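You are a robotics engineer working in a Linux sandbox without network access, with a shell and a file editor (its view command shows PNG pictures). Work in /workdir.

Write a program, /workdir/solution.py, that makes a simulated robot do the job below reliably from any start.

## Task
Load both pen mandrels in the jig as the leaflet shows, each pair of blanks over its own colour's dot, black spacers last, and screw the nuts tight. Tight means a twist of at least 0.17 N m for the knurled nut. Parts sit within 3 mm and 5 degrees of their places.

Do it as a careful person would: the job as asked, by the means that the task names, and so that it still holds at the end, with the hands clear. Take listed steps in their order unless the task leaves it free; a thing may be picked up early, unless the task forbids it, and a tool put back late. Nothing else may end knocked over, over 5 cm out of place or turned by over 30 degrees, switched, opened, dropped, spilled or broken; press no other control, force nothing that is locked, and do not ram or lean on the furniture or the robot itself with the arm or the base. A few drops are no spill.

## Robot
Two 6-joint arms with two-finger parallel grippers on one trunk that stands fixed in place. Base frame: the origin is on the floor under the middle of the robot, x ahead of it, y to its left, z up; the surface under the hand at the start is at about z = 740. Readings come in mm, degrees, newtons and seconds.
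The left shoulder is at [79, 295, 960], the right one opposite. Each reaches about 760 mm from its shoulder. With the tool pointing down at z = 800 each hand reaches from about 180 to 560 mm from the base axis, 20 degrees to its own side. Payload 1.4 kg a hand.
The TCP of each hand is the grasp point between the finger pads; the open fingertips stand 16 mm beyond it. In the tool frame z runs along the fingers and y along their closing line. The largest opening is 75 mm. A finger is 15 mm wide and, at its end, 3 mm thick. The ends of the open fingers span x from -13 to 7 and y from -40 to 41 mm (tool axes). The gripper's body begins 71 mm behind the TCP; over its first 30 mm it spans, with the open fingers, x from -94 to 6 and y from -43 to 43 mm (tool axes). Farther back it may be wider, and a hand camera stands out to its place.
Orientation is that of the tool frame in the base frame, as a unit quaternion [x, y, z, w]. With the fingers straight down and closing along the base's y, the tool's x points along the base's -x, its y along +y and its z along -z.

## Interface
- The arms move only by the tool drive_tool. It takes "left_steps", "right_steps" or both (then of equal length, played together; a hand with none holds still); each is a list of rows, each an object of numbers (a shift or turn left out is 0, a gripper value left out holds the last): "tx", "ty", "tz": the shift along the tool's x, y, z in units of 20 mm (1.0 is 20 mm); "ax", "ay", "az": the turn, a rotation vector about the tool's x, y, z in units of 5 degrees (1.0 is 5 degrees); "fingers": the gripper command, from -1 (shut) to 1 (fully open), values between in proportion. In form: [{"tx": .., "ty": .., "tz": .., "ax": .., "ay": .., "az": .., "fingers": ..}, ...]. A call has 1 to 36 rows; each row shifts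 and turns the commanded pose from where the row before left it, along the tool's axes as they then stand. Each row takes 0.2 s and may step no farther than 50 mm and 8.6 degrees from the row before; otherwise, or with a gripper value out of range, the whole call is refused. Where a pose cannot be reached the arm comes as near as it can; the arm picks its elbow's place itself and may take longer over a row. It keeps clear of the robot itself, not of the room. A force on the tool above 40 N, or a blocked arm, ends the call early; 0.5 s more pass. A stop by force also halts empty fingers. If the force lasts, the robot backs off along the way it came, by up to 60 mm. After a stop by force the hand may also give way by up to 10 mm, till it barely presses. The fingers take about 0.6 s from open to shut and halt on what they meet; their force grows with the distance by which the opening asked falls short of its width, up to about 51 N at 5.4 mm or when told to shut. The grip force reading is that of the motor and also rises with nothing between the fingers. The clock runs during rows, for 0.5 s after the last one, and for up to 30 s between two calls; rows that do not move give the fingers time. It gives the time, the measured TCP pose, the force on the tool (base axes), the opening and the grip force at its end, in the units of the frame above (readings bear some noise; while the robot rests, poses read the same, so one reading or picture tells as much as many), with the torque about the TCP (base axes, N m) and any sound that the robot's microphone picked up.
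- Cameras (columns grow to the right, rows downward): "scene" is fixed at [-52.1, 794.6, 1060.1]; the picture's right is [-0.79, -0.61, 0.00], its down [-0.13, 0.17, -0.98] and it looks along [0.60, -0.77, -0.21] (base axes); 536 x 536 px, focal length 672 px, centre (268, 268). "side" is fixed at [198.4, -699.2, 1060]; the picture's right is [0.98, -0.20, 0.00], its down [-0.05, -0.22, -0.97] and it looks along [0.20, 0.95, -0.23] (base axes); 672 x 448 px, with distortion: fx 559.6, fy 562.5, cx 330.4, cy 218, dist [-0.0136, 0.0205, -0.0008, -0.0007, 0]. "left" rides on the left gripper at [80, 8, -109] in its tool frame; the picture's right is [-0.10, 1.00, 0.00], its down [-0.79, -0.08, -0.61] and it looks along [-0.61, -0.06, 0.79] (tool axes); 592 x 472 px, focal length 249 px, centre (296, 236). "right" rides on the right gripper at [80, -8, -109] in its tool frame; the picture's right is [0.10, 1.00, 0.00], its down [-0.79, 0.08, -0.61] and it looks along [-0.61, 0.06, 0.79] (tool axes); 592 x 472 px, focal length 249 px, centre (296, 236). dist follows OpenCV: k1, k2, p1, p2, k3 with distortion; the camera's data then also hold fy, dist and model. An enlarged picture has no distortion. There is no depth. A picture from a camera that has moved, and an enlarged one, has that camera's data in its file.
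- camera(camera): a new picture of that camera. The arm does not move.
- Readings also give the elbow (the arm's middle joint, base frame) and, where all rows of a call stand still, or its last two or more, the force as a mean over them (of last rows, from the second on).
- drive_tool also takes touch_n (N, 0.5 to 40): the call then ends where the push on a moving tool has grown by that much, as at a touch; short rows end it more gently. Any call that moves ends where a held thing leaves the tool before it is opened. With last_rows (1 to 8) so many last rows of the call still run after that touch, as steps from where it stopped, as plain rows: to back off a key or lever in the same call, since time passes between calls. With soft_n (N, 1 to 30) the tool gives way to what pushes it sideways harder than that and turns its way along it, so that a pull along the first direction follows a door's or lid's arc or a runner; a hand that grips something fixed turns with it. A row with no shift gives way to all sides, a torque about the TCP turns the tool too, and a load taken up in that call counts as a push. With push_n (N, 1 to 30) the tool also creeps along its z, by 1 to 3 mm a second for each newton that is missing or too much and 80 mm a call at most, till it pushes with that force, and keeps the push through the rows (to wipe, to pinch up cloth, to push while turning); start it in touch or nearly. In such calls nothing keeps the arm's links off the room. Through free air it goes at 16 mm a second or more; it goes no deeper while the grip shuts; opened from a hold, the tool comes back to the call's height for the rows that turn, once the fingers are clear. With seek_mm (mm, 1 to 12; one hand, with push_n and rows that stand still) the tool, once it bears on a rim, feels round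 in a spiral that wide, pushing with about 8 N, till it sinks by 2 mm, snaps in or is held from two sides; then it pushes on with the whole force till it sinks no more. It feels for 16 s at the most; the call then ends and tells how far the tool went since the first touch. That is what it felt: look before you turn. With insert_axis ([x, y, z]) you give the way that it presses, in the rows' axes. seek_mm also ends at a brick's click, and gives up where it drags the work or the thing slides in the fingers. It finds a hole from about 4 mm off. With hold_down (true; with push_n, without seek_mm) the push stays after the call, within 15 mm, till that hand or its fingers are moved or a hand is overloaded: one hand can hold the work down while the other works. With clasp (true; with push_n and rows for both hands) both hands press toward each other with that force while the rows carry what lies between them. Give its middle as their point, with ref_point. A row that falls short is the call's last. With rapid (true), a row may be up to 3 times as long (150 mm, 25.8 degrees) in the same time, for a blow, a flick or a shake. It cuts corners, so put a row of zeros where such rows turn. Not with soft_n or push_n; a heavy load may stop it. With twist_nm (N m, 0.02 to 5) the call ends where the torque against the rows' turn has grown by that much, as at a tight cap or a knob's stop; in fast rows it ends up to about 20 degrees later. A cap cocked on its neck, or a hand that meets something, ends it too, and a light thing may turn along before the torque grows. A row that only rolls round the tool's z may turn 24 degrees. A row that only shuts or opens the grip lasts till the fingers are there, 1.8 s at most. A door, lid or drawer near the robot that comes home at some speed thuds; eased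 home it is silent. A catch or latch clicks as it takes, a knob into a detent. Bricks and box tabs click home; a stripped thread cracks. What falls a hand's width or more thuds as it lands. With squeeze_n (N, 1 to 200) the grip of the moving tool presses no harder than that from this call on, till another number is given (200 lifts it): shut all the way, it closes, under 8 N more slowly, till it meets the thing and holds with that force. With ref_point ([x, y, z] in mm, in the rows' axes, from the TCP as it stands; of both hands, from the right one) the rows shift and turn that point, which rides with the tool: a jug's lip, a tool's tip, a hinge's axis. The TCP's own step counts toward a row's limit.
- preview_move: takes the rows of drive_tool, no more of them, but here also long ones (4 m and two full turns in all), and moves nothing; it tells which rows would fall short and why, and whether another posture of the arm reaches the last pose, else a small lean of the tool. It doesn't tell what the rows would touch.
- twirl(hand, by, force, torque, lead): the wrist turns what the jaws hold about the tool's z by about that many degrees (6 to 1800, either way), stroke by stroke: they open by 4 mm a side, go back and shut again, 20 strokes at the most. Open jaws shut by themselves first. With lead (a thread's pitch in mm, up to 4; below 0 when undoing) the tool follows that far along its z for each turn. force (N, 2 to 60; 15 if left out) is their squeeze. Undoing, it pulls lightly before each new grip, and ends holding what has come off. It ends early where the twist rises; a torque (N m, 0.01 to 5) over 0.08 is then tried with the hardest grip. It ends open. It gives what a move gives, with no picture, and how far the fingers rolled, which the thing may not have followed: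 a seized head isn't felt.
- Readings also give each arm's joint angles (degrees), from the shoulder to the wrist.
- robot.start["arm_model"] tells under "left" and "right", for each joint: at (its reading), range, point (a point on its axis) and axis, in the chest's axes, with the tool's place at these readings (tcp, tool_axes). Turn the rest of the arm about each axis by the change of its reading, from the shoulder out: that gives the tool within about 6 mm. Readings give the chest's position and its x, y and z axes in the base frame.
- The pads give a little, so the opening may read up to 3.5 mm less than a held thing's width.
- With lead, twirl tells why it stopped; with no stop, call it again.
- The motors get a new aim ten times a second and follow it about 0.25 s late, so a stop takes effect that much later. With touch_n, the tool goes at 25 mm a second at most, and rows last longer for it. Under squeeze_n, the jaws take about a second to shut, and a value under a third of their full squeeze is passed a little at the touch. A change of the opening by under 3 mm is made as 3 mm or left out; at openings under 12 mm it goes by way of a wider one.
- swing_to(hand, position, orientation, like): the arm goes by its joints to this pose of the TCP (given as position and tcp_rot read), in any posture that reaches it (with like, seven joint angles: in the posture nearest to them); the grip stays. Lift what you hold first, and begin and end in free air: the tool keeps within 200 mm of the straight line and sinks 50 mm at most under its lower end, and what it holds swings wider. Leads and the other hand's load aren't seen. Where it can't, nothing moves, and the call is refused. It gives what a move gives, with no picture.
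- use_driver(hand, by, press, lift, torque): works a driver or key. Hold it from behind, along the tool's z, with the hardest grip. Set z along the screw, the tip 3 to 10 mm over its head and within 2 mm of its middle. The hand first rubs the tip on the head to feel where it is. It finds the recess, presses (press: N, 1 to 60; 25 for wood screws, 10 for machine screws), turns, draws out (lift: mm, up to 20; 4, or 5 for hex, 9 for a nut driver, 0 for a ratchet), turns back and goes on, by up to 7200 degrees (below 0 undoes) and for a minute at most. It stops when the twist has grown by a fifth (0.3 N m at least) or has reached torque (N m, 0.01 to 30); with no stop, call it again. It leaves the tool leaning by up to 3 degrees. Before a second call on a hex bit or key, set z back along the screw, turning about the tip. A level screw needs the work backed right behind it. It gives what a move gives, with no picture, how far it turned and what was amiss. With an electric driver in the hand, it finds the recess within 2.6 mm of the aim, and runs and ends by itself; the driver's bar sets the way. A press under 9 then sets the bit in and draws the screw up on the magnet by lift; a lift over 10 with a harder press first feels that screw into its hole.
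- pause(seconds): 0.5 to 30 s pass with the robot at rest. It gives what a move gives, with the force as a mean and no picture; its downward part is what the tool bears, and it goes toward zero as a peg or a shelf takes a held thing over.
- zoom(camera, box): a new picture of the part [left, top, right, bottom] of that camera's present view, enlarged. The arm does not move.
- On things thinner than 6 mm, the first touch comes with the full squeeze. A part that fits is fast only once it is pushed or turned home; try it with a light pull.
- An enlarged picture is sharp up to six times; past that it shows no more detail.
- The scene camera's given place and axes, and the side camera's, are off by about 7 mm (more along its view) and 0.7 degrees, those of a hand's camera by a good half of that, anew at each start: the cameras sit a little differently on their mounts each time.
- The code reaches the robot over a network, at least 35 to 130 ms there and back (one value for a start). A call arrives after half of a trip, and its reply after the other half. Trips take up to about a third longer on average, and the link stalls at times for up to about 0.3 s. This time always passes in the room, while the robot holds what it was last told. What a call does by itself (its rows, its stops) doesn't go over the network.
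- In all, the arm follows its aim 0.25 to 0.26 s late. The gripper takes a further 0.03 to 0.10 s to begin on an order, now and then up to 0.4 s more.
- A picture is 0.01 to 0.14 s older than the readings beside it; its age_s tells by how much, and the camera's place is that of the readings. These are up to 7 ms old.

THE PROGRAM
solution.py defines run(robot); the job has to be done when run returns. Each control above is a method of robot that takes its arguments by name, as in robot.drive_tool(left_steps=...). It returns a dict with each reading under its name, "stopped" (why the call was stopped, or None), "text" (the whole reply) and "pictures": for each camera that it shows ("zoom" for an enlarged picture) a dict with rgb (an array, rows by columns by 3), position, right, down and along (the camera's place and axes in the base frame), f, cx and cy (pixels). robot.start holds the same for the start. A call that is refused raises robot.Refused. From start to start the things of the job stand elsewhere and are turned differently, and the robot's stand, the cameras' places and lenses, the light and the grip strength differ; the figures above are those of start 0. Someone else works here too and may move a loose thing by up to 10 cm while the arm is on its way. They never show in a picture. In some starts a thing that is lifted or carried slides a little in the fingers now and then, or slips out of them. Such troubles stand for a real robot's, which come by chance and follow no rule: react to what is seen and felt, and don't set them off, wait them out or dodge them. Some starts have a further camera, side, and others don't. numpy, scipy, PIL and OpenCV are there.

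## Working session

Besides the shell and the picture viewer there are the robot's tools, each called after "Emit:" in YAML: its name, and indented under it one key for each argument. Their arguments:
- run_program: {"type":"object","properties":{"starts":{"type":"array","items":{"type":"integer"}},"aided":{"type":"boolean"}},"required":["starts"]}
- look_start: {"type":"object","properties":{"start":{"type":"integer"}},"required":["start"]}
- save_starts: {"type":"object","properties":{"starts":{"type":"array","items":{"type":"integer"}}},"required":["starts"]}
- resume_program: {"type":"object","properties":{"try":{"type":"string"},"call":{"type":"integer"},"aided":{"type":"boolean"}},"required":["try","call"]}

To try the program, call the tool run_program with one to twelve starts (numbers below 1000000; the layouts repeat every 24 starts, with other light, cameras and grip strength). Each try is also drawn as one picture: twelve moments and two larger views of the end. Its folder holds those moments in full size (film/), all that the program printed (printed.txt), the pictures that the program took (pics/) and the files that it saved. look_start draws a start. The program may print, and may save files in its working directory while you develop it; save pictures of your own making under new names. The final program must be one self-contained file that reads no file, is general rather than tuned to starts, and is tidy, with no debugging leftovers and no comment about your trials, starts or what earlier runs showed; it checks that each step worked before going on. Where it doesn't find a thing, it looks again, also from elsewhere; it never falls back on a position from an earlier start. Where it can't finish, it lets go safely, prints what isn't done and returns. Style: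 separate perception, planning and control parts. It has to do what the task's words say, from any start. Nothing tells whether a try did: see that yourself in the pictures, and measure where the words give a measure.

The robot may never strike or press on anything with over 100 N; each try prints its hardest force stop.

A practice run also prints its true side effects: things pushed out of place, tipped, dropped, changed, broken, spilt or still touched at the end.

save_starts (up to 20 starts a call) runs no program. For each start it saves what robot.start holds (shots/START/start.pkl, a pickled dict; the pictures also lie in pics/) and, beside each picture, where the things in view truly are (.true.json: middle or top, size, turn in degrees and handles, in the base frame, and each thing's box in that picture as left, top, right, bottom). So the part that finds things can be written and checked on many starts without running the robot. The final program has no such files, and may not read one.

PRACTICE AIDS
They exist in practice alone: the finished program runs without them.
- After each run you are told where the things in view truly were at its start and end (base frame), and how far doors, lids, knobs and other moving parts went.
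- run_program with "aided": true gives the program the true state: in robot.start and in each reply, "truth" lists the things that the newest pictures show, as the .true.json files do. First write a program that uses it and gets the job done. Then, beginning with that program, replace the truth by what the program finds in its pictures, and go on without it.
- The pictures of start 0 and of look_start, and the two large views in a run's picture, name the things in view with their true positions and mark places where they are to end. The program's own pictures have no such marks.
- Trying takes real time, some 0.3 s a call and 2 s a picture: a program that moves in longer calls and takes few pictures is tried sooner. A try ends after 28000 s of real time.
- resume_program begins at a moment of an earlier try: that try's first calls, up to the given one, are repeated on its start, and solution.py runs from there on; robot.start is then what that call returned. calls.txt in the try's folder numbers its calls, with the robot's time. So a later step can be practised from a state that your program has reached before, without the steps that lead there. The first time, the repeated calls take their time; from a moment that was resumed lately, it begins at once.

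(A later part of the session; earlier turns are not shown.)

```bash
cd /workdir; cat src/e_control.py
```

```text
# ======================================================================================
# Control
# ======================================================================================

# Degrees by which each joint trails its aim: without load, for each N m of load, and to one side.
FRICTION = np.array([0.37, 0.65, 1.0, 0.75, 0.85, 0.85])
LOAD_FRICTION = np.array([0, 0.095, 0, 0.25, 0, 0])
BIAS = np.array([0.0, -0.35, -0.1, 0.0, 0.0, 0.0])
COMPLIANCE = np.array([0, 0.6, 0.7, 5, 5, 5])             # degrees for each N m that a held thing adds
STICTION = np.array([0.45, 0.6, 0.45, 0.4, 0.4, 0.35])
TAP_GAIN = np.array([0.45, 0.38, 0.48, 0.4, 0.42, 0.38])   # how far a joint follows a tap of one row
GEAR_PLAY, READING_NOISE = 0.15, 0.1
STRETCHED = 44.0                                         # with the elbow straighter, small moves throw the hand about
STAGE = 40.0


class Arm:
    """One arm with its hand and camera."""

    def __init__(self, robot, side, world):
        self.robot, self.side, self.world = robot, side, world
        self.chain = Chain(robot.start, side)
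        self.play, self.joints, self.load = np.zeros(6), self.chain.zero, None
        self.stiction = np.array([STICTION] * 2)         # downward and upward, as last felt
        self.drift = np.zeros(6)                         # by how much moves have lately missed
        self.read(robot.start)
        self.aim = self.joints
        self.command = self.chain.read_pose(self.joints)

    # ---- Readings

    def read(self, reply):
        self.reply = reply
        pose = pose_of(self.reading("position"), Rotation.from_quat(self.reading("tcp_rot")).as_matrix())
        self.moved_to(self.chain.joints_at(pose, self.reading("joint angles")[JOINTS], [0.05] * 3 + [0.1] * 3))

    def reading(self, name):
        return np.array(self.reply[f"{self.side}_{name}"], float)

    def moved_to(self, joints):
        change = joints - self.joints
        self.play = np.clip(self.play + change * (np.abs(change) > READING_NOISE) / GEAR_PLAY, -1, 1)
        self.joints = joints

    gap = property(lambda self: float(self.reading("finger_gap")))
    twist = property(lambda self: float(self.reading("torque")[2]))
    pose = property(lambda self: self.chain.pose(self.joints, self.play))
    held = property(lambda self: self.load.posed(self.pose @ self.load.pose))

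    def view(self, box):
        """An enlarged picture, with the camera where it truly is."""
        view = View(self.robot.zoom(camera=self.side, box=[int(edge) for edge in box])["pictures"]["zoom"])
        tool = view.pose @ np.linalg.inv(self.chain.read_mount)
        self.moved_to(self.chain.joints_at(tool, self.joints, [0.05] * 3 + [0.01] * 3))
        view.pose = self.pose @ self.chain.mount()
        return view

    def wide_view(self):
        """The half of the picture that the hand leaves free, at twice the size."""
        width, height = self.frame.size // 2
        left, right = self.view((0, 0, width, height)), self.view((width, 0, 2 * width, height))
        gain = np.median((left.rgb[:, -1] + 1.0) / (right.rgb[:, 0] + 1.0), 0)
        halves = [left.rgb / np.maximum(gain, 1), right.rgb * np.minimum(gain, 1)]
        left.rgb, left.pose = np.hstack(halves).round().astype(np.uint8), right.pose
        return left

    def close_view(self, points, border=8.0):
        """An enlarged picture of these points, with a border in mm."""
        frame = self.frame
        pixels = frame.project(points)
        reach = np.ptp(pixels, axis=0) / 2 + border * frame.focal / frame.depth(points).min()
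        half = frame.size / 2 * np.clip((2 * reach / frame.size).max(), 1 / 6, 1)
        middle = np.clip((pixels.min(0) + pixels.max(0)) / 2, half, frame.size - half)
        return self.view(np.r_[middle - half, middle + half].round())

    @property
    def frame(self):
        """The camera as it now stands, without a new picture."""
        view = copy(self.chain.lens)
        view.pose = self.pose @ self.chain.mount()
        return view

    # ---- Moves

    def rows_to(self, aim, rapid):
        """The rows that take the commanded pose to these joint aims."""
        goal, rows = self.chain.read_pose(aim), []
        shift, turn = np.split(difference(goal, self.command), 2)
        count = int(max(np.linalg.norm(shift) / 49, np.linalg.norm(turn) / 8.5) / (1 + 2 * rapid)) + 1
        for _ in range(count):
            values = np.r_[shift @ self.command[:3, :3] / 20, turn @ self.command[:3, :3] / 5] / count
            rows.append(dict(zip(("tx", "ty", "tz", "ax", "ay", "az"), values.tolist())))
            self.command = pose_of(self.command[:3, 3] + shift / count, turned(turn / count) @ self.command[:3, :3])
        self.command, self.aim = goal, aim
        self.moved_to(np.clip(self.joints, aim - 3.5 * FRICTION, aim + 3.5 * FRICTION))
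        return rows

    def drive(self, aims, **options):
        """Go through joint aims, a row each."""
        self.send([row for aim in aims for row in self.rows_to(aim, "rapid" in options)], **options)

    def send(self, rows, **options):
        for first in range(0, len(rows), 36):
            self.read(self.robot.drive_tool(**{f"{self.side}_steps": rows[first:first + 36]}, **options))
            stopped = self.reply["stopped"]
            if stopped or any("out of reach" in key for key in self.reply):
                self.aim, self.command = self.joints, self.chain.read_pose(self.joints)
                self.resync()
                raise Stopped(f"the {self.side} arm was stopped: {stopped}") if stopped else Short(f"the {self.side} arm fell short")

    def resync(self):
        """Tell the arm its commanded pose outright; rows only tell it steps, whose errors add up."""
        with suppress(self.robot.Refused):
            self.read(self.robot.swing_to(hand=self.side, position=self.command[:3, 3].tolist(),
                                          orientation=Rotation.from_matrix(self.command[:3, :3]).as_quat().tolist(),
                                          like=self.reading("joint angles").tolist()))

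    def friction(self, joints):
        return FRICTION + LOAD_FRICTION * np.abs(self.chain.loads(joints))

    def bias(self, joints):
        """The middle of the friction's band: the aim that leaves each joint free of it."""
        if self.load is None:
            return BIAS + self.drift
        lifts = np.degrees(self.chain.jacobian(self.chain.links(joints), self.load.middle)[..., 2, :]) / 1000
        return BIAS + self.drift + COMPLIANCE * WEIGHTS[self.load.kind] * lifts

    def glide(self, way, rest=2, **options):
        """Go through joint poses, a row each, with aims that lead them by the friction."""
        way = np.vstack([way] + [way[-1]] * rest)
        leads = [np.clip((self.aim - self.bias(self.joints) - self.joints) / self.friction(self.joints), -1, 1)]
        for step in np.diff(way, axis=0, prepend=[self.joints]):
            leads.append(np.clip(leads[-1] + step / 0.15, -1, 1))
        self.drive(way + self.bias(way) + leads[1:] * self.friction(way), **options)

    def tap(self, wanted):
        """Move the joints by small angles: a short, strong aim breaks their friction."""
        before, way = self.joints, np.sign(wanted)
        index = (way > 0).astype(int), np.arange(6)
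        middle = before + self.bias(before)
        kick = way * (self.friction(before) + self.stiction[index]) + wanted / TAP_GAIN
        self.drive([middle, middle + kick, middle + wanted, middle + wanted], rapid=True)
        self.play[0] = 0.0                               # the jolt leaves the first joint anywhere in its play
        short = (np.abs(wanted) - (self.joints - before) * way) * np.abs(way)
        stuck = (short > 0.85 * np.abs(wanted)) & (way != 0)
        self.stiction[index] = np.clip(self.stiction[index] + 0.1 * stuck + np.clip(short, -0.25, 0.1) / 2, -0.3, 1.1)

    def miss(self, goal, point=(0, 0, 0)):
        """The shift of a point of the tool, and the turn, that would take the tool to the goal."""
        offset = pose_of(point, np.eye(3))
        return difference(goal @ offset, self.pose @ offset)

    def settle(self, goal, level, upright, turn=1.0, point=(0, 0, 0), tries=16):
        """Bring the tool within these tolerances of the goal, or as near as it will go."""
        gently, long_moves = self.joints[2] < STRETCHED, 0
        allowed = np.array([level, level, upright, turn, turn, turn]) * (3 if gently else 1)
        for _ in range(tries):
            miss = self.miss(goal, point) / allowed
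            if np.linalg.norm(miss) < 1 or long_moves > 3 - 2 * gently:
                return
            slope = self.chain.jacobian(self.chain.links(self.joints), point) / allowed[:, None]
            effects = np.linalg.norm(slope, axis=0)
            for held_still in (1e6, 0.0):                # the first joint has most play, so it is spared if it can be
                wanted = np.linalg.solve(slope.T @ slope + np.diag(0.03 * effects ** 2 + 0.3 + held_still * np.eye(6)[0]),
                                         slope.T @ miss)
                if np.linalg.norm(miss - slope @ wanted) < 0.8:
                    break
            if gently or np.abs(wanted[:3]).max() > 1.0 or np.abs(wanted).max() > 2.0:
                self.follow([self.reach(goal)], 12)
                long_moves += 1
                continue
            worth = np.abs(wanted) * effects
            try:
                self.tap(np.clip(wanted, -0.6, 0.6) * (worth > min(0.3, worth.max() / 2)))
            except Short:                                # close to the robot's body, there is no room for taps
                gently = True

    def follow(self, way, step=45.0, rest=2):
        self.glide(paced([self.joints, *way], step), rest)

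    def straight(self, *goals, step=9.0, **options):
        """Move the tool along straight lines through these poses."""
        pose, poses = self.pose, []
        for goal in goals:
            change = difference(goal, pose)
            count = int(np.linalg.norm(change * TURN_WEIGHT) / step) + 2
            shares = np.linspace(0, 1, count + 1)[1:, None]
            poses += list(pose_of(pose[:3, 3] + shares * change[:3], turned(shares * change[3:]) @ pose[:3, :3]))
            pose = goal
        way, reached = self.chain.solve(np.array(poses), self.joints)
        if not reached.all():
            raise Barred(f"the {self.side} arm can't go straight to its goal")
        self.glide(way, **options)

    def nodded(self, joints, depth):
        """These joints, with the hand lowered by the shoulder alone."""
        return joints + [0, -depth / self.chain.jacobian(self.chain.links(joints))[2, 1], 0, 0, 0, 0]

    def nod(self, depth):
        """Lower the hand in a way that lets no other joint stray."""
        self.glide(np.linspace(self.joints, self.nodded(self.joints, depth), 6)[1:])

    def nod_depth(self, sideways):
        """How deep a nod is that takes the fingers this far along their closing line."""
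        way = self.chain.jacobian(self.chain.links(self.joints))[:3, 1]
        return sideways * abs(way[2]) / (abs(way[:2] @ self.pose[:2, 1]) + 1e-6)

    def above(self, pose, depth):
        """The pose from which a nod of that depth leads to this one."""
        return self.chain.pose(self.nodded(self.reach(pose), -depth))

    def swing(self, pose, centre, first, last, step=6.0, **options):
        """Turn the tool from a pose about the upright through centre, from one angle to another."""
        count = int(abs(last - first) / step) + 2
        angles = np.interp(np.arange(1.0, count + 1), [0, 1, count - 1, count], [0, 0.5, count - 1.5, count - 1]) / (count - 1)
        way, reached = self.chain.solve(swung(pose, centre, first + angles * (last - first)))
        if not reached.all():
            raise Barred(f"the {self.side} arm can't swing round the nut")
        self.glide(way, **options)

    def back_off(self):
        """Out from between the things, by the way that leaves most room."""
        steps, options = np.linspace(0.2, 1, 5)[:, None], []
        for back, up in ((0, 50), (STAND_OFF, 0), (STAND_OFF, 20), (30, 45), (0, 20)):
            goals = shifted(self.pose, steps * (up * UP - back * forward(self.pose)))
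            joints, reached = self.chain.solve(goals, self.joints)
            if reached.all():
                options.append((clearance(self.chain, joints, self.world.solids(), self.gap, self.load).sum(), goals[-1]))
        if options:
            self.straight(max(options, key=lambda option: option[0])[1])

    def travel(self, goal, watch=None):
        """Go through free air to these joint readings; watch is called after each short stage."""
        self.resync()
        way = route(self.chain, self.joints, goal, self.world.solids(), self.gap, self.load)
        if way is None:
            raise Barred(f"the {self.side} arm has no free way")
        if watch:
            rows = paced(way, 25)
            gone = np.linalg.norm(np.diff(self.chain.pose(rows)[:, :3, 3], axis=0), axis=1).cumsum()
            for stage in np.split(rows, np.flatnonzero(np.diff(gone // STAGE, prepend=0)) + 1):
                self.glide(stage)
                watch()
        else:
            self.follow(way[1:])
            self.drift += 0.2 * np.clip(goal - self.joints, -1, 1) * (np.abs(goal - way[-2]) > 1.5)

    def reach(self, pose):
        """Joint readings for a pose near the present one, or else in the usual posture."""
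        for near in (self.joints, None)[::1 if level_distance(pose[:3, 3], self.pose[:3, 3]) < 100 else -1]:
            joints, reached = self.chain.solve(pose, near)
            if reached:
                return joints
        raise Barred(f"the {self.side} arm can't reach its goal")

    def rise(self):
        """From the start, straight up to over the tallest thing."""
        place = self.pose[:3, 3] * [1, 1, 0] + (TABLE + 312) * UP
        axes = tool_axes(bearing(place - self.chain.points[0]), 22)
        self.follow([self.chain.solve(pose_of(place, axes), self.joints)[0]])

    def park(self):
        """Out of the other arm's way."""
        outward = np.sign(self.chain.points[0, 1]) * 60
        place = self.chain.points[0] * [1, 1, 0] + 290 * heading(outward) + (TABLE + 315) * UP
        goal = self.chain.solve(pose_of(place, tool_axes(outward, 20)))[0]
        if span(goal, self.joints) > 60:
            self.travel(goal)

    # ---- Fingers

    def work_fingers(self, fingers, **options):
        with suppress(Stopped):                          # a stop halts the fingers, but eases the arm
            return self.send([{"fingers": fingers}, {}], **options)
        self.send([{"fingers": fingers}, {}], **options)

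    def open(self, gap=FULL_GAP):
        self.load = None
        self.work_fingers(2 * min(gap / FULL_GAP, 1.0) - 1)

    def shut(self, force):
        self.work_fingers(-1.0, squeeze_n=force)
```

```bash
cd /workdir; sed -n 1,300p src/g_skills.py
```

```text
# ======================================================================================
# Skills
# ======================================================================================

LOOSE_SQUEEZE, GENTLE_SQUEEZE, USUAL_SQUEEZE, FULL_SQUEEZE = 1, 10, 22, 200
SQUEEZE = {"mandrel": FULL_SQUEEZE, "nut": 30}
SNUG, TIGHT = 0.13, 0.28                                 # N m; the job asks for 0.17 at least
NUT_GAP = 46.0
CARRIED = TABLE + JIG_HEIGHT + 14                        # the height of a carried mandrel's lower end
HIGHEST_HOLD = 148.0                                     # on a mandrel; from higher, its hexagon is out of sight
HANGING_HOLD = 172.0                                     # from here up, its tip clears the palm of an upright hand
READY = 7.0                                              # over the tip, which a held part then leaves in sight


def tip_of(stack, bare=MANDREL - 40):
    """A mandrel with the piece to aim by: its tip, or the spacer right under it."""
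    if stack.needs == "nut":
        low = stack.filled - HEIGHTS["spacer"]
        return replace(stack.bodies[0], feature=partial(raised_contour, kind="spacer", low=low), pivot=low + 8)
    return replace(stack.bodies[0], feature=partial(tip_contour, bare=max(bare, stack.filled + 2)), pivot=MANDREL - 6)


class Worker:
    """What one arm can do with the parts."""

    def __init__(self, arm, world):
        self.arm, self.world = arm, world
        self.gripped = None                              # the load as the fingers closed on it

    # ---- Looking

    def look(self, body, radius, turning=(0, 0, 0), farther=0.03, least=0.55, held=False):
        """A close look at a body that lies within radius mm of where it is thought to be."""
        arm = self.arm
        view = arm.close_view(contour(body, arm.frame.eye)[0], radius)
        screens = [other for other in self.world.of_kind("mandrel", *PARTS) if level_distance(other.at, body.at) > 14
                   and level_distance(other.at, view.eye) < level_distance(body.at, view.eye)]
        for screen in screens + [arm.held] if arm.load and not held else screens:
            for hull in hulls_of(screen):
                view.hide(hull)
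        found = locate(body, view, radius, turning, farther, 1.5 * (held and body.height > 30))
        if body.kind == "mandrel" and body.lying:        # its rod looks the same all along
            found = found.moved(found.axes[:, 2] * ((body.middle - found.middle) @ found.axes[:, 2]))
        if found.score < least:
            raise Unseen(f"the {body.kind} is not seen where it should be")
        return Fix(found, unit(found.middle - view.eye), 1.0 if body.kind in PARTS or body.feature else 2.0)

    def holds(self):
        load = self.arm.load
        return load is not None and self.arm.gap > min(width_of(load), load.height) - 4

    @property
    def held_at(self):
        """How far from its lower end the mandrel is held."""
        return self.arm.load.local(ROD_PINCH)[2]

    def find_held_mandrel(self, sunk):
        """Look for the mandrel where it was, then wherever it may have slid, swung and rolled to."""
        arm, hangs = self.arm, self.held_at > HANGING_HOLD
        held = collar_of(arm.held, SOCKET_DEPTH + 2) if sunk and not hangs else shank_of(arm.held)
        pinch = carried(arm.pose, arm.load.point([[0, 0, self.held_at]]) * [1, 0, 1])[0]
        view = arm.close_view(pinch - np.outer([100, 225] if hangs else [20, 105], held.axes[:, 2]), 40 if hangs else 22)
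        search = partial(find_pinched, held, pinch, arm.pose[:3, 1], view)
        found = search(self.held_at + evenly(3, 1.5), evenly(1.5, 1.5), evenly(8, 8))
        if found.score < 0.72:
            holds, swings = (np.arange(165, 237, 5), evenly(21, 1.2)) if hangs else (np.arange(85, 170, 2.5), evenly(24, 3))
            other = search(holds, swings, np.arange(-30, 30, 7.5))
            if other.score > found.score + 0.03 + sunk * np.linalg.norm(other.axes[:, 2] - held.axes[:, 2]):
                found = other
        if found.score > 0.5:
            return found
        if not hangs and shows_bare_rod(held, pinch, view):
            raise Slid("the mandrel has slid through the fingers")
        raise Unseen("the mandrel is not seen in the hand")

    def find_held_part(self, turning):
        """Look for the part where it was, then where it may have slid or swung to."""
        held, pads = self.arm.held, self.arm.pose[:3, 1]
        axis, clear = held.axes[:, 2], 0.48 if held.kind == "steel" else 0.58
        fixes = [self.look(held, 6, turning * axis, farther=0.0, least=0.0, held=True)]
        for swing in (0, 18):
            if fixes[-1].body.score > clear:
                break
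            rough = self.look(held.moved(-5 * UP), 15, swing * pads, least=0.0, held=True).body
            fixes.append(self.look(rough, 4, swing / 4 * pads, farther=0.0, least=0.0, held=True))
            fixes[-1].body.score -= 0.08 * bool(swing)
        fix = max(fixes, key=lambda each: each.body.score)
        if fix.body.score < 0.33:
            raise Unseen(f"the {held.kind} is not seen in the hand")
        found, gripped = fix.body, self.gripped.posed(self.arm.pose @ self.gripped.pose)
        if found.axes[:, 2] @ gripped.axes[:, 2] < 0.998:
            return found
        expected = gripped.moved(axis * ((found.at - gripped.at) @ axis))   # unless it has swung, the grip tells its distance too
        blend = combined([Fix(expected, fix.sight, 0.5), fix], 0.5)
        return found.moved(fix.sight * ((blend.middle - found.middle) @ fix.sight))

    def look_at_load(self, turning=0.0, sunk=False):
        """Correct where the held thing sits between the fingers."""
        arm = self.arm
        if not self.holds():
            raise Trouble(f"the {arm.load.kind} is not in the hand")
        found = self.find_held_mandrel(sunk) if arm.load.kind == "mandrel" else self.find_held_part(turning)
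        print("   load", (found.at - arm.held.at).round(1), turn_of(found.axes @ arm.held.axes.T).round(1), "%.2f" % found.score)
        arm.load = found.posed(np.linalg.inv(arm.pose) @ found.pose)

    def watch_mandrel(self):
        """A mandrel that slides stays between the fingers, so only a look tells."""
        before = self.held_at
        try:
            self.look_at_load()
        except Slid:
            raise
        except Unseen:
            return
        if self.held_at > min(before + 8, HIGHEST_HOLD):
            raise Slid("the mandrel has slid in the fingers")

    def carry(self, pose):
        """Take the held thing through free air, to this pose of the tool."""
        self.arm.travel(self.arm.reach(pose), self.watch_mandrel if self.arm.load.kind == "mandrel" else None)

    def holding(self, pose):
        """The tool's pose that puts the held thing at this one."""
        return pose @ np.linalg.inv(self.arm.load.pose)

    # ---- Taking

    def close_on(self, body, grip):
        """Shut the fingers, which pull the body into line with their pads."""
        arm = self.arm
        arm.shut(SQUEEZE.get(body.kind, USUAL_SQUEEZE))
        least, most = [body.height if grip.endwise else width_of(body, askew) for askew in (0, 45 * bool(grip.askew))]
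        if not least - 4 < arm.gap < most + 2.5:
            raise Trouble(f"the fingers did not close on the {body.kind} as they should")
        arm.load = load = body.posed(np.linalg.inv(arm.pose) @ body.pose)
        if not grip.endwise:
            pinch = load.point([0, 0, grip.height])
            axes = turned(np.degrees(np.cross(load.axes[:, 2], unit(load.axes[:, 2] * [1, 0, 1])))) @ load.axes
            askew = wrap(bearing(axes[1]), 90) * (body.kind in BLANKS and not grip.askew)
            arm.load = replace(load, at=pinch * [1, 0, 1] - grip.height * axes[:, 2], axes=axes @ yawed(askew))
        self.gripped = arm.load

    def lift(self, part, grip, height):
        """Raise a part just gripped; if it has slid in the fingers, set it back."""
        arm = self.arm
        arm.straight(shifted(arm.pose, height * UP))
        if hidden_share(arm.chain, arm.pose[None, None], arm.held, self.world.solids()) <= HALF_HIDDEN:
            self.look_at_load(45 * bool(grip.askew))
        if arm.load.local(grip.pinch)[2] > part.height + 1.5:
            arm.straight(shifted(arm.pose, min(part.middle[2] - arm.held.middle[2], 0) * UP), step=7)
            arm.open(arm.gap + 2 * JAW_ROOM)
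            self.world.bodies.append(part)
            arm.back_off()
            raise Retry(f"the {part.kind} slid in the fingers")

    def raise_mandrel(self):
        """Lift the held mandrel over rack and jig."""
        arm = self.arm
        for _ in range(3):
            arm.straight(shifted(arm.pose, max(CARRIED - arm.held.at[2], 0) * UP))
            self.look_at_load()
            if self.held_at > HIGHEST_HOLD:
                break
            if arm.held.at[2] > CARRIED - 8:
                return
        raise Slid("the mandrel has slid too far in the fingers")

    def hang_mandrel(self, *way):
        """Ease the grip, go this way and stand the hand up, so that the mandrel swings to hang under it."""
        arm, yaw, held_at = self.arm, self.arm.held.yaw, max(self.held_at, HANGING_HOLD + 1)
        arm.shut(LOOSE_SQUEEZE)
        arm.straight(*way, hanging_pose(arm, (arm.pose, *way)[-1]))
        arm.shut(FULL_SQUEEZE)
        plumb = pose_of(carried(arm.pose, np.array([ROD_PINCH]))[0] - held_at * UP, yawed(yaw))
        arm.load = arm.load.posed(np.linalg.inv(arm.pose) @ plumb)

    def come_from_the_side(self, mandrel, grip, azimuth):
        """Put the open fingers round a standing mandrel; returns it as it was seen."""
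        arm, tool = self.arm, grip.tool(azimuth)
        arm.open(30)
        arm.travel(arm.reach(shifted(mandrel.pose @ tool, -STAND_OFF * forward(mandrel.pose @ tool))))
        fixes = [self.look(collar_of(mandrel), 20, 30 * UP)]
        if abs(wrap(fixes[0].body.yaw - mandrel.yaw)) > 12:
            mandrel.at, mandrel.axes = fixes[0].body.at, fixes[0].body.axes
            raise Retry("the mandrel is turned")
        arm.straight(fixes[0].body.pose @ tool)
        found = combined(fixes + [self.look(fixes[0].body, 5, 3 * UP)])
        arm.settle(found.pose @ tool, 1.0, 2.5)
        return found

    def come_from_above(self, part, grip, azimuth):
        """Put the open fingers round a thing on the table; returns it as it was seen."""
        arm, tool, hover = self.arm, grip.tool(azimuth), hover_height(part, grip) * UP
        turning = UP * (10 if part.lying else 4 * (part.kind in BLANKS))
        if part.kind == "mandrel":
            part = rod_of(part, grip.height)
        arm.open(grip.opening(part))
        aside = peephole(arm, self.world, shifted(part.pose @ tool, hover), part)
        arm.travel(arm.reach(shifted(part.pose @ tool, hover)) if aside is None else aside)
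        least = 0.3 if part.lying and part.kind == "steel" else 0.55   # its flank mirrors the table
        fixes = [self.look(part, 12, turning, least=least)]
        found = combined([Fix(part, UP, 0.0), *fixes], 3.0)
        if aside is not None:
            arm.travel(arm.reach(shifted(found.pose @ tool, hover)))
        arm.settle(shifted(found.pose @ tool, hover), 2.0, 6.0, 2.0)
        low = 8 if self.world.by_a_foot(found) else np.clip(arm.nod_depth(1.5), 1 if found.kind in BLANKS and not found.lying else 3, 5)
        arm.straight(arm.above(found.pose @ tool, low), step=7)
        for _ in range(3):
            with suppress(Trouble):                      # from this low, a neighbour may hide it
                fixes.append(self.look(found, 5, farther=0.0, least=min(least, 0.45)))
                found = combined(fixes)
            ready = arm.above(found.pose @ tool, low)
            if np.hypot(*arm.miss(ready)[:2]) < 1.5:
                break
            arm.settle(ready, 1.1, 2.5, 1.5)
        for _ in range(2):
            arm.nod(0.5 - arm.miss(found.pose @ tool)[2])
            if arm.miss(found.pose @ tool)[2] > -2.5:
                break
        print("   pick", arm.miss(found.pose @ tool)[:3])
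        return found

    def draw_out(self, part, goal):
        """Where the foot of the jig or the rack is in the fingers' way, slide off it and drag the part along."""
        arm, way = self.arm, way_out(self.arm, self.world, part)
        arm.straight(shifted(goal, 7 * way), step=2.5)
        arm.shut(GENTLE_SQUEEZE)
        arm.straight(shifted(goal, 32 * way + UP), step=4)

    def take(self, body, grip, azimuth):
        arm, standing_mandrel = self.arm, body.kind == "mandrel" and not body.lying
        found = (self.come_from_the_side if standing_mandrel else self.come_from_above)(body, grip, azimuth)
        body.at, body.axes = found.at, found.axes
        goal = found.pose @ grip.tool(azimuth)
        if self.world.by_a_foot(body) and np.linalg.norm(arm.miss(goal)[:3] / [5, 5, 3.5]) > 1:
            self.draw_out(body, goal)
            raise Trouble(f"the {body.kind} had to be drawn into the open")
        if np.linalg.norm(arm.miss(goal)[:3]) > 6:
            raise Retry(f"the fingers do not get round the {body.kind}")
        self.close_on(found, grip)
        self.world.bodies.remove(body)
        if standing_mandrel:
            self.raise_mandrel()
        elif body.kind == "mandrel":
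            self.hang_mandrel(*shifted(raised(arm.chain, arm.pose, body, grip.height), 6 * UP))
        elif body.lying:
            arm.straight(shifted(arm.pose, (hover_height(body, grip) + 10) * UP))
        else:
            self.lift(body, grip, hover_height(body, grip) + 10)

    # ---- Fitting

    def upright_at(self, place, azimuth):
        """The pose of the held thing, upright at a place, with the fingers pointing along azimuth."""
        own = np.linalg.inv(self.arm.load.pose)
        return pose_of(place, yawed(azimuth - bearing(forward(own))))

    def bring(self, pose, step=6.0):
        """Move the held thing straight to a pose; returns how far above it the thing stays."""
        self.arm.straight(self.holding(pose), step=step)
        return self.arm.held.at[2] - pose[2, 3]

    def retreat(self):
        self.arm.straight(shifted(self.arm.pose, -STAND_OFF * forward(self.arm.pose)))

    def let_go(self):
        self.arm.open(width_of(self.arm.load) + 2 * JAW_ROOM + 2)
        self.retreat()

    def resting_at(self, place, grip, azimuth):
        """The tool's pose that rests the held part at a place; where the hand can't get so low, the part leans."""
        if place.lying:
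            return place.pose @ grip.tool(azimuth)
        azimuth += place.yaw + grip.askew
        tool = self.holding(self.upright_at(np.zeros(3), azimuth))
        lean = max(np.degrees(np.arccos(-tool[2, 2])) - steepest(place), 0)
        return pose_of(place.at + PARTS[place.kind][0] * np.sin(np.radians(lean)) * UP, turned(lean * heading(azimuth + 90))) @ tool

    def put_down(self, place, grip, azimuth):
        """Leave the held part on the table, as place shows it; returns it as it should now stand."""
        arm, hover = self.arm, (place.height - grip.height + 27) * UP
        self.carry(shifted(self.resting_at(place, grip, azimuth), hover))
        with suppress(Unseen):                           # the table stops it in any case
            self.look_at_load()
        goal = self.resting_at(place, grip, azimuth)
        arm.straight(arm.above(goal, 6), step=7)
        arm.nod((1.5 if place.lying else 3) - arm.miss(goal)[2])
        part = Body(place.kind, np.r_[arm.held.at[:2], place.at[2]], yawed(arm.held.yaw))
        arm.open(grip.opening(part))
        arm.straight(shifted(arm.pose, hover), step=7)
        return part

    def see_standing(self, part):
        found = self.look(part, 9, 6 * UP * (part.kind in BLANKS)).body
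        self.world.bodies.append(replace(found, at=np.r_[found.at[:2], part.at[2]]))

    def enter(self, mouth):
        """Feel the held mandrel's taper into a hole."""
        arm = self.arm
```

```bash
cd /workdir; sed -n 300,585p src/g_skills.py
```

```text
        arm = self.arm
        self.carry(self.holding(shifted(mouth, 14 * UP)))
        for offset in feeling_round(2.5):
            self.look_at_load()
            arm.settle(self.holding(shifted(mouth, offset + 3 * UP)), 0.8, 3.0, point=arm.load.at)
            if self.bring(shifted(mouth, offset - 22 * UP)) < 6.5:
                return
            self.bring(shifted(mouth, offset + 4 * UP))
        raise Trouble("the mandrel does not enter its hole")

    def stand_on_table(self):
        """Stand the held mandrel on a free spot."""
        arm = self.arm
        arm.straight(shifted(arm.pose, max(CARRIED - arm.held.at[2], 0) * UP))
        pose = parking_pose(arm, self.world)
        if pose is None:
            raise Barred("there is no place to stand the mandrel on")
        arm.travel(arm.reach(self.holding(shifted(pose, (CARRIED - TABLE) * UP))))
        self.bring(shifted(pose, 12 * UP))
        with suppress(Unseen):
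            self.look_at_load()
        arm.settle(self.holding(shifted(pose, 8 * UP)), 4.0, 4.0, point=arm.load.at, tries=5)
        for depth in range(0, 70, 6):
            left = self.bring(shifted(pose, -depth * UP)) + depth
            print("   lower", depth, "%.1f" % left, arm.held.at.round(1), arm.held.axes[:, 2])
            if left > 5:
                break
        return Body("mandrel", arm.held.at * [1, 1, 0] + TABLE * UP, yawed(arm.held.yaw))

    def set_mandrel_aside(self):
        """Let go of a mandrel where it stands safely, so that it can be gripped anew."""
        arm, hole = self.arm, None
        try:
            self.look_at_load(sunk=True)
            if arm.held.at[2] < TABLE + RACK_HEIGHT - 15 and self.held_at < HANGING_HOLD:
                hole = hole_under(self.world, arm.held.at)
        except Slid:                                     # it may reach down to the table
            longest = np.clip(arm.pose[2, 3] - TABLE, self.held_at, MANDREL)
            arm.load = arm.load.moved((self.held_at - longest) * arm.load.axes[:, 2])
            hole = hole_under(self.world, arm.pose[:3, 3])
            if hole is None:
                arm.straight(shifted(arm.pose, (CARRIED - TABLE) * UP))
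                self.hang_mandrel()
                self.look_at_load()
        except Unseen:
            pass
        self.world.bodies.append(self.stand_on_table() if hole is None else Body("mandrel", hole, yawed(arm.held.yaw)))
        arm.open(FULL_GAP / 2)
        self.retreat()

    def find_socket(self, stack, tool):
        """Place a socket by looking past the held mandrel on both sides."""
        socket, fixes = Body("socket", stack.socket, self.world.jig.axes), []
        for pose in outlooks(self.arm, self.world, tool, socket.at):
            self.carry(pose)
            fixes.append(self.look(socket, 9))
        if not fixes:
            raise Barred("there is no place from which to see the socket")
        return combined(fixes)

    def drops_home(self, mandrel):
        """Loosen the grip, in which a mandrel jams easily, and turn it till its hexagon falls into the socket."""
        arm, found = self.arm, self.arm.held
        for twist in (0, 7, -14, 21, -28):
            if twist:
                arm.shut(USUAL_SQUEEZE)
                arm.straight(swung(arm.pose, mandrel.at, twist), step=4)
            arm.open(2 * ROD_RADIUS + 2 * JAW_ROOM + 2)
            with suppress(Unseen):
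                found = self.look(collar_of(mandrel, SOCKET_DEPTH + 2), 14, 30 * UP, least=0.45).body
            print("   stand", twist, (found.point(COLLAR_TOP * UP) - mandrel.point(COLLAR_TOP * UP)).round(1), "%.2f" % found.score)
            if found.at[2] - mandrel.at[2] < SOCKET_DEPTH / 2:
                return True
        mandrel.at, mandrel.axes = mandrel.at + SOCKET_DEPTH * UP, yawed(found.yaw)
        return False

    def insert_mandrel(self, stack, azimuth):
        arm, jig = self.arm, self.world.jig
        axes = self.upright_at(stack.socket, azimuth)[:3, :3]
        axes = yawed(wrap(jig.yaw - bearing(axes[:, 0]), 60)) @ axes
        socket = self.find_socket(stack, self.holding(pose_of(stack.socket + 18 * UP, axes)))
        self.enter(pose_of(socket.at, axes))
        mandrel = Body("mandrel", socket.at - (SHANK + SOCKET_DEPTH) * UP, jig.axes)
        self.bring(pose_of(mandrel.at, axes))
        self.look_at_load(sunk=True)
        if np.linalg.norm((arm.held.point(SHANK * UP) - mandrel.point(SHANK * UP)) / [14, 14, 2 * SOCKET_DEPTH]) > 1:
            raise Trouble("the mandrel is not in its socket")
        self.world.bodies.append(mandrel)
        if not self.drops_home(mandrel):
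            raise Retry("the mandrel stands too high in its socket")
        stack.bodies.append(mandrel)
        self.retreat()

    def aim_at_tip(self, stack, azimuth, offset):
        """Hold the part over the rod, from where a nod puts it on the tip; returns the tip's place."""
        arm, fixes = self.arm, [self.look(tip_of(stack), 10, least=0.3)]
        for attempt in range(8):
            tip = combined(fixes)
            ready = arm.above(self.holding(self.upright_at(tip.top + offset, azimuth)), READY)
            miss = arm.miss(ready, arm.load.at)
            if attempt == 0:
                arm.straight(ready)
                self.look_at_load()
            elif np.hypot(*miss[:2]) < 0.7 + 0.05 * attempt and abs(miss[2]) < 2.5:
                break
            else:
                arm.settle(ready, 0.55, 2.0, 2.0, point=arm.load.at, tries=8)
            fixes.append(self.look(tip, 5, least=0.3))
        print("   tip", tip.top - stack.bodies[0].top, np.array([(f.body.top - tip.top) @ f.sight for f in fixes]).round(1), "%.2f" % min(f.body.score for f in fixes))
        return tip.top

    def engage(self, stack, azimuth):
        """Put the held part's bore over the rod's tip; a part that meets the tip slides ahead on it."""
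        arm = self.arm
        self.carry(self.holding(self.upright_at(stack.bodies[0].top + 26 * UP, azimuth)))
        for ahead in (-0.4, -0.4, 1.4, -2.2, 3.2, -4.0):
            top = self.aim_at_tip(stack, azimuth, ahead * heading(azimuth))
            arm.nod(arm.held.at[2] - top[2] + 9)
            if 1.5 < top[2] - arm.held.at[2] < 5:        # it has entered, but friction holds the arm back
                print("   short", arm.held.at - top)
                arm.nod(9)
            print("   engage", ahead, arm.held.at - top)
            if top[2] - arm.held.at[2] > 4.5 and level_distance(top, arm.held.at) < 5:
                return stack.shift(top - stack.bodies[0].top)
            arm.nod(-16)
        raise Trouble(f"the {arm.load.kind} does not go onto the rod")

    def see_seated(self, stack, part):
        """Enter a part in its stack once it is seen to sit there."""
        arm, pose, blank = self.arm, self.arm.pose, part.kind in BLANKS
        for aside in (0, 25, -25):
            with suppress(Trouble):
                if aside:
                    arm.travel(arm.reach(shifted(pose, aside * pose[:3, 1] + 20 * UP - 10 * forward(pose))))
                found = self.look(part, 7, 45 * UP * blank, least=0.65 if blank else 0.42).body
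                print("   seated %.2f" % found.score, found.at - part.at, "yaw %.0f" % wrap(found.yaw - self.world.jig.yaw, 90))
                if part.kind == "nut":
                    stack.threaded = found.at[2] > stack.thread_start[2] - 3
                    part.at = stack.thread_start if stack.threaded else stack.seat(part)
                if abs(part.at[2] - found.at[2]) < 5:
                    part.axes = yawed(found.yaw)
                    stack.bodies.append(part)
                    return self.world.bodies.append(part)
        raise Unseen(f"the {part.kind} is not seen on the rod")

    def look_on_rod(self, stack, kind, grip, azimuth):
        """A part that was lost at the rod may have slid down it."""
        part = Body(kind, np.zeros(3), yawed(azimuth * (kind in BLANKS)))
        part.at = stack.thread_start if kind == "nut" else stack.seat(part)
        tool = pose_of(part.at, np.eye(3)) @ grip.tool(azimuth)
        rise = max(stack.entry(part)[2] - part.at[2] - 80, 0)
        self.arm.travel(self.arm.reach(shifted(tool, rise * UP - STAND_OFF * forward(tool))))
        with suppress(Unseen):
            self.see_seated(stack, part)

    def tip_comes_through(self, stack, start, depths):
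        """Lower the held part to these depths, till the rod's tip is seen; tells whether it is over the bore."""
        for depth in depths:
            self.arm.straight(shifted(start, -depth * UP))
            with suppress(Unseen):
                apart = level_distance(self.look(tip_of(stack, MANDREL), 12, least=0.4).body.top, self.arm.held.top)
                print("   apart %.1f" % apart)
                return apart < 6.5
        return False

    def square_up(self, blank):
        """Pinch a blank that has turned on its way down the rod, which brings it back into line."""
        arm = self.arm
        for _ in range(4):
            pose = squaring_pose(arm, self.world, blank)
            if pose is None:
                return
            arm.open(BLANK_GAP)
            arm.travel(arm.reach(shifted(pose, -STAND_OFF * forward(pose))))
            pose = shifted(pose, self.look(blank, 7, 4 * UP).body.at - blank.at)
            arm.straight(pose)
            arm.settle(pose, 1.5, 4.0, 1.2, tries=5)
            arm.shut(GENTLE_SQUEEZE)
            arm.open(BLANK_GAP)
            self.retreat()
            blank.axes = yawed(self.look(blank, 7, 45 * UP).body.yaw)
            print("   squared", "%.1f" % wrap(blank.yaw - self.world.jig.yaw, 90), "tilt %.0f" % np.degrees(np.arccos(-pose[2, 2])))

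    def thread_part(self, stack, azimuth):
        """Lead the held part down the rod as far as the hand can go, and let it slide home."""
        arm = self.arm
        self.engage(stack, azimuth)
        top, seat = stack.bodies[0].top, stack.seat(arm.load)
        start, part = self.holding(self.upright_at(top, azimuth)), arm.load.posed(self.upright_at(seat, azimuth))
        depth = free_depth(arm, start, top[2] - seat[2] - 2, self.world)
        if not self.tip_comes_through(stack, start, np.minimum(depth, part.height + THREAD + np.array([4, 14]))):
            arm.straight(shifted(start, 2 * READY * UP))
            raise Trouble(f"the rod is not seen to run through the {part.kind}")
        with suppress(Stopped):
            arm.straight(shifted(start, -depth * UP))
        print("   lowered", "%.0f of %.0f" % (depth, top[2] - seat[2]), arm.miss(shifted(start, -depth * UP))[:3].round(1))
        self.let_go()
        self.see_seated(stack, part)
        if part.kind in BLANKS:
            self.square_up(part)

    # ---- The nut

    def start_nut(self, stack, azimuth):
        """Slide the nut down to where the thread takes it, and give it its first turn."""
        arm = self.arm
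        self.engage(stack, azimuth)
        seat = stack.thread_start
        start = self.holding(self.upright_at(seat - UP, azimuth))
        with suppress(Stopped):
            arm.nod(arm.held.at[2] - seat[2] + 3)
            arm.swing(start, seat, 0, max(free_turn(arm, start, seat, self.world.solids(stack.bodies)), -90), twist_nm=SNUG)
        arm.open(NUT_GAP)
        arm.swing(start, seat, -arm.miss(start)[5], 0, 8)
        self.retreat()
        self.see_seated(stack, Body("nut", seat))

    def wrench(self, start, centre):
        """Turn a snug nut in small steps; returns the greatest twist that two readings agreed on."""
        arm = self.arm
        arm.swing(start, centre, 0, -6, 3)
        idle = max(0.02, arm.twist)
        arm.shut(FULL_SQUEEZE)
        twists = [0.0]
        for angle in np.arange(-6, -50, -2.0):
            arm.swing(start, centre, angle, angle - 2)
            twists.append(arm.twist - idle)
            if twists[-1] > TIGHT:
                arm.send([{}])
                twists[-1] = min(twists[-1], arm.twist - idle + 0.03)
            if twists[-1] > TIGHT or arm.gap < 2 * PARTS["nut"][0] - 4:
                break
        print("   wrench idle %.2f" % idle, np.array(twists))
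        return max(twists)

    def come_to_nut(self, stack, tool):
        arm, nut = self.arm, stack.bodies[-1]
        arm.open(NUT_GAP)
        arm.travel(arm.reach(shifted(nut.pose @ tool, -STAND_OFF * forward(tool))))
        stack.shift(self.look(nut, 8, least=0.35).body.at - nut.at)
        arm.straight(nut.pose @ tool)

    def line_up(self, stack, tool, look=True):
        """Centre the open fingers on the nut; returns the tool's pose."""
        arm, nut = self.arm, stack.bodies[-1]
        if look:
            arm.resync()
            with suppress(Unseen):
                stack.shift((self.look(nut, 4, farther=0.0, least=0.35).body.at - nut.at) * [0.5, 0.5, 1])
        arm.settle(nut.pose @ tool, 1.8, 3.0, 2.0, tries=5)
        return nut.pose @ tool

    def take_nut_off(self, stack, grip, azimuth):
        arm, tool = self.arm, grip.tool(azimuth)
        self.come_to_nut(stack, tool)
        self.line_up(stack, tool)
        self.close_on(stack.bodies[-1], grip)
        arm.straight(shifted(arm.pose, NUT_LIFT * UP), step=5)
        self.world.bodies.remove(stack.bodies.pop())
        self.look_at_load()

    def screw_down(self, stack, grip, azimuth):
        """Turn the nut stroke by stroke till it is snug, then wrench it tight."""
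        arm, nut, tool = self.arm, stack.bodies[-1], grip.tool(azimuth)
        self.come_to_nut(stack, tool)
        sweep = partial(free_turn, arm, solids=self.world.solids(stack.bodies))
        twist = 0.0
        for stroke in range(12 + int(8 * 360 / max(-sweep(nut.pose @ tool, nut.at), 30))):
            start = self.line_up(stack, tool, twist > SNUG or stroke % 3 == 0)
            try:
                if twist >= SNUG:
                    twist = self.wrench(start, nut.at)
                else:
                    arm.shut(USUAL_SQUEEZE)
                    arm.swing(start, nut.at, 0, sweep(start, nut.at), twist_nm=SNUG)
            except Stopped:
                twist = SNUG
            angle = -arm.miss(start)[5]
            print("   stroke", stroke, "%.0f" % angle, arm.gap, "%.2f" % twist, "over spacer %.1f" % (nut.at[2] - stack.bodies[-2].top[2]))
            nut.at = nut.at + angle / 360 * PITCH * UP
            arm.open(NUT_GAP)
            arm.swing(start, nut.at, angle, 0, 8)
            if twist > TIGHT:
                stack.tight = True
                return self.retreat()
        raise Trouble("the nut does not get tight")
```

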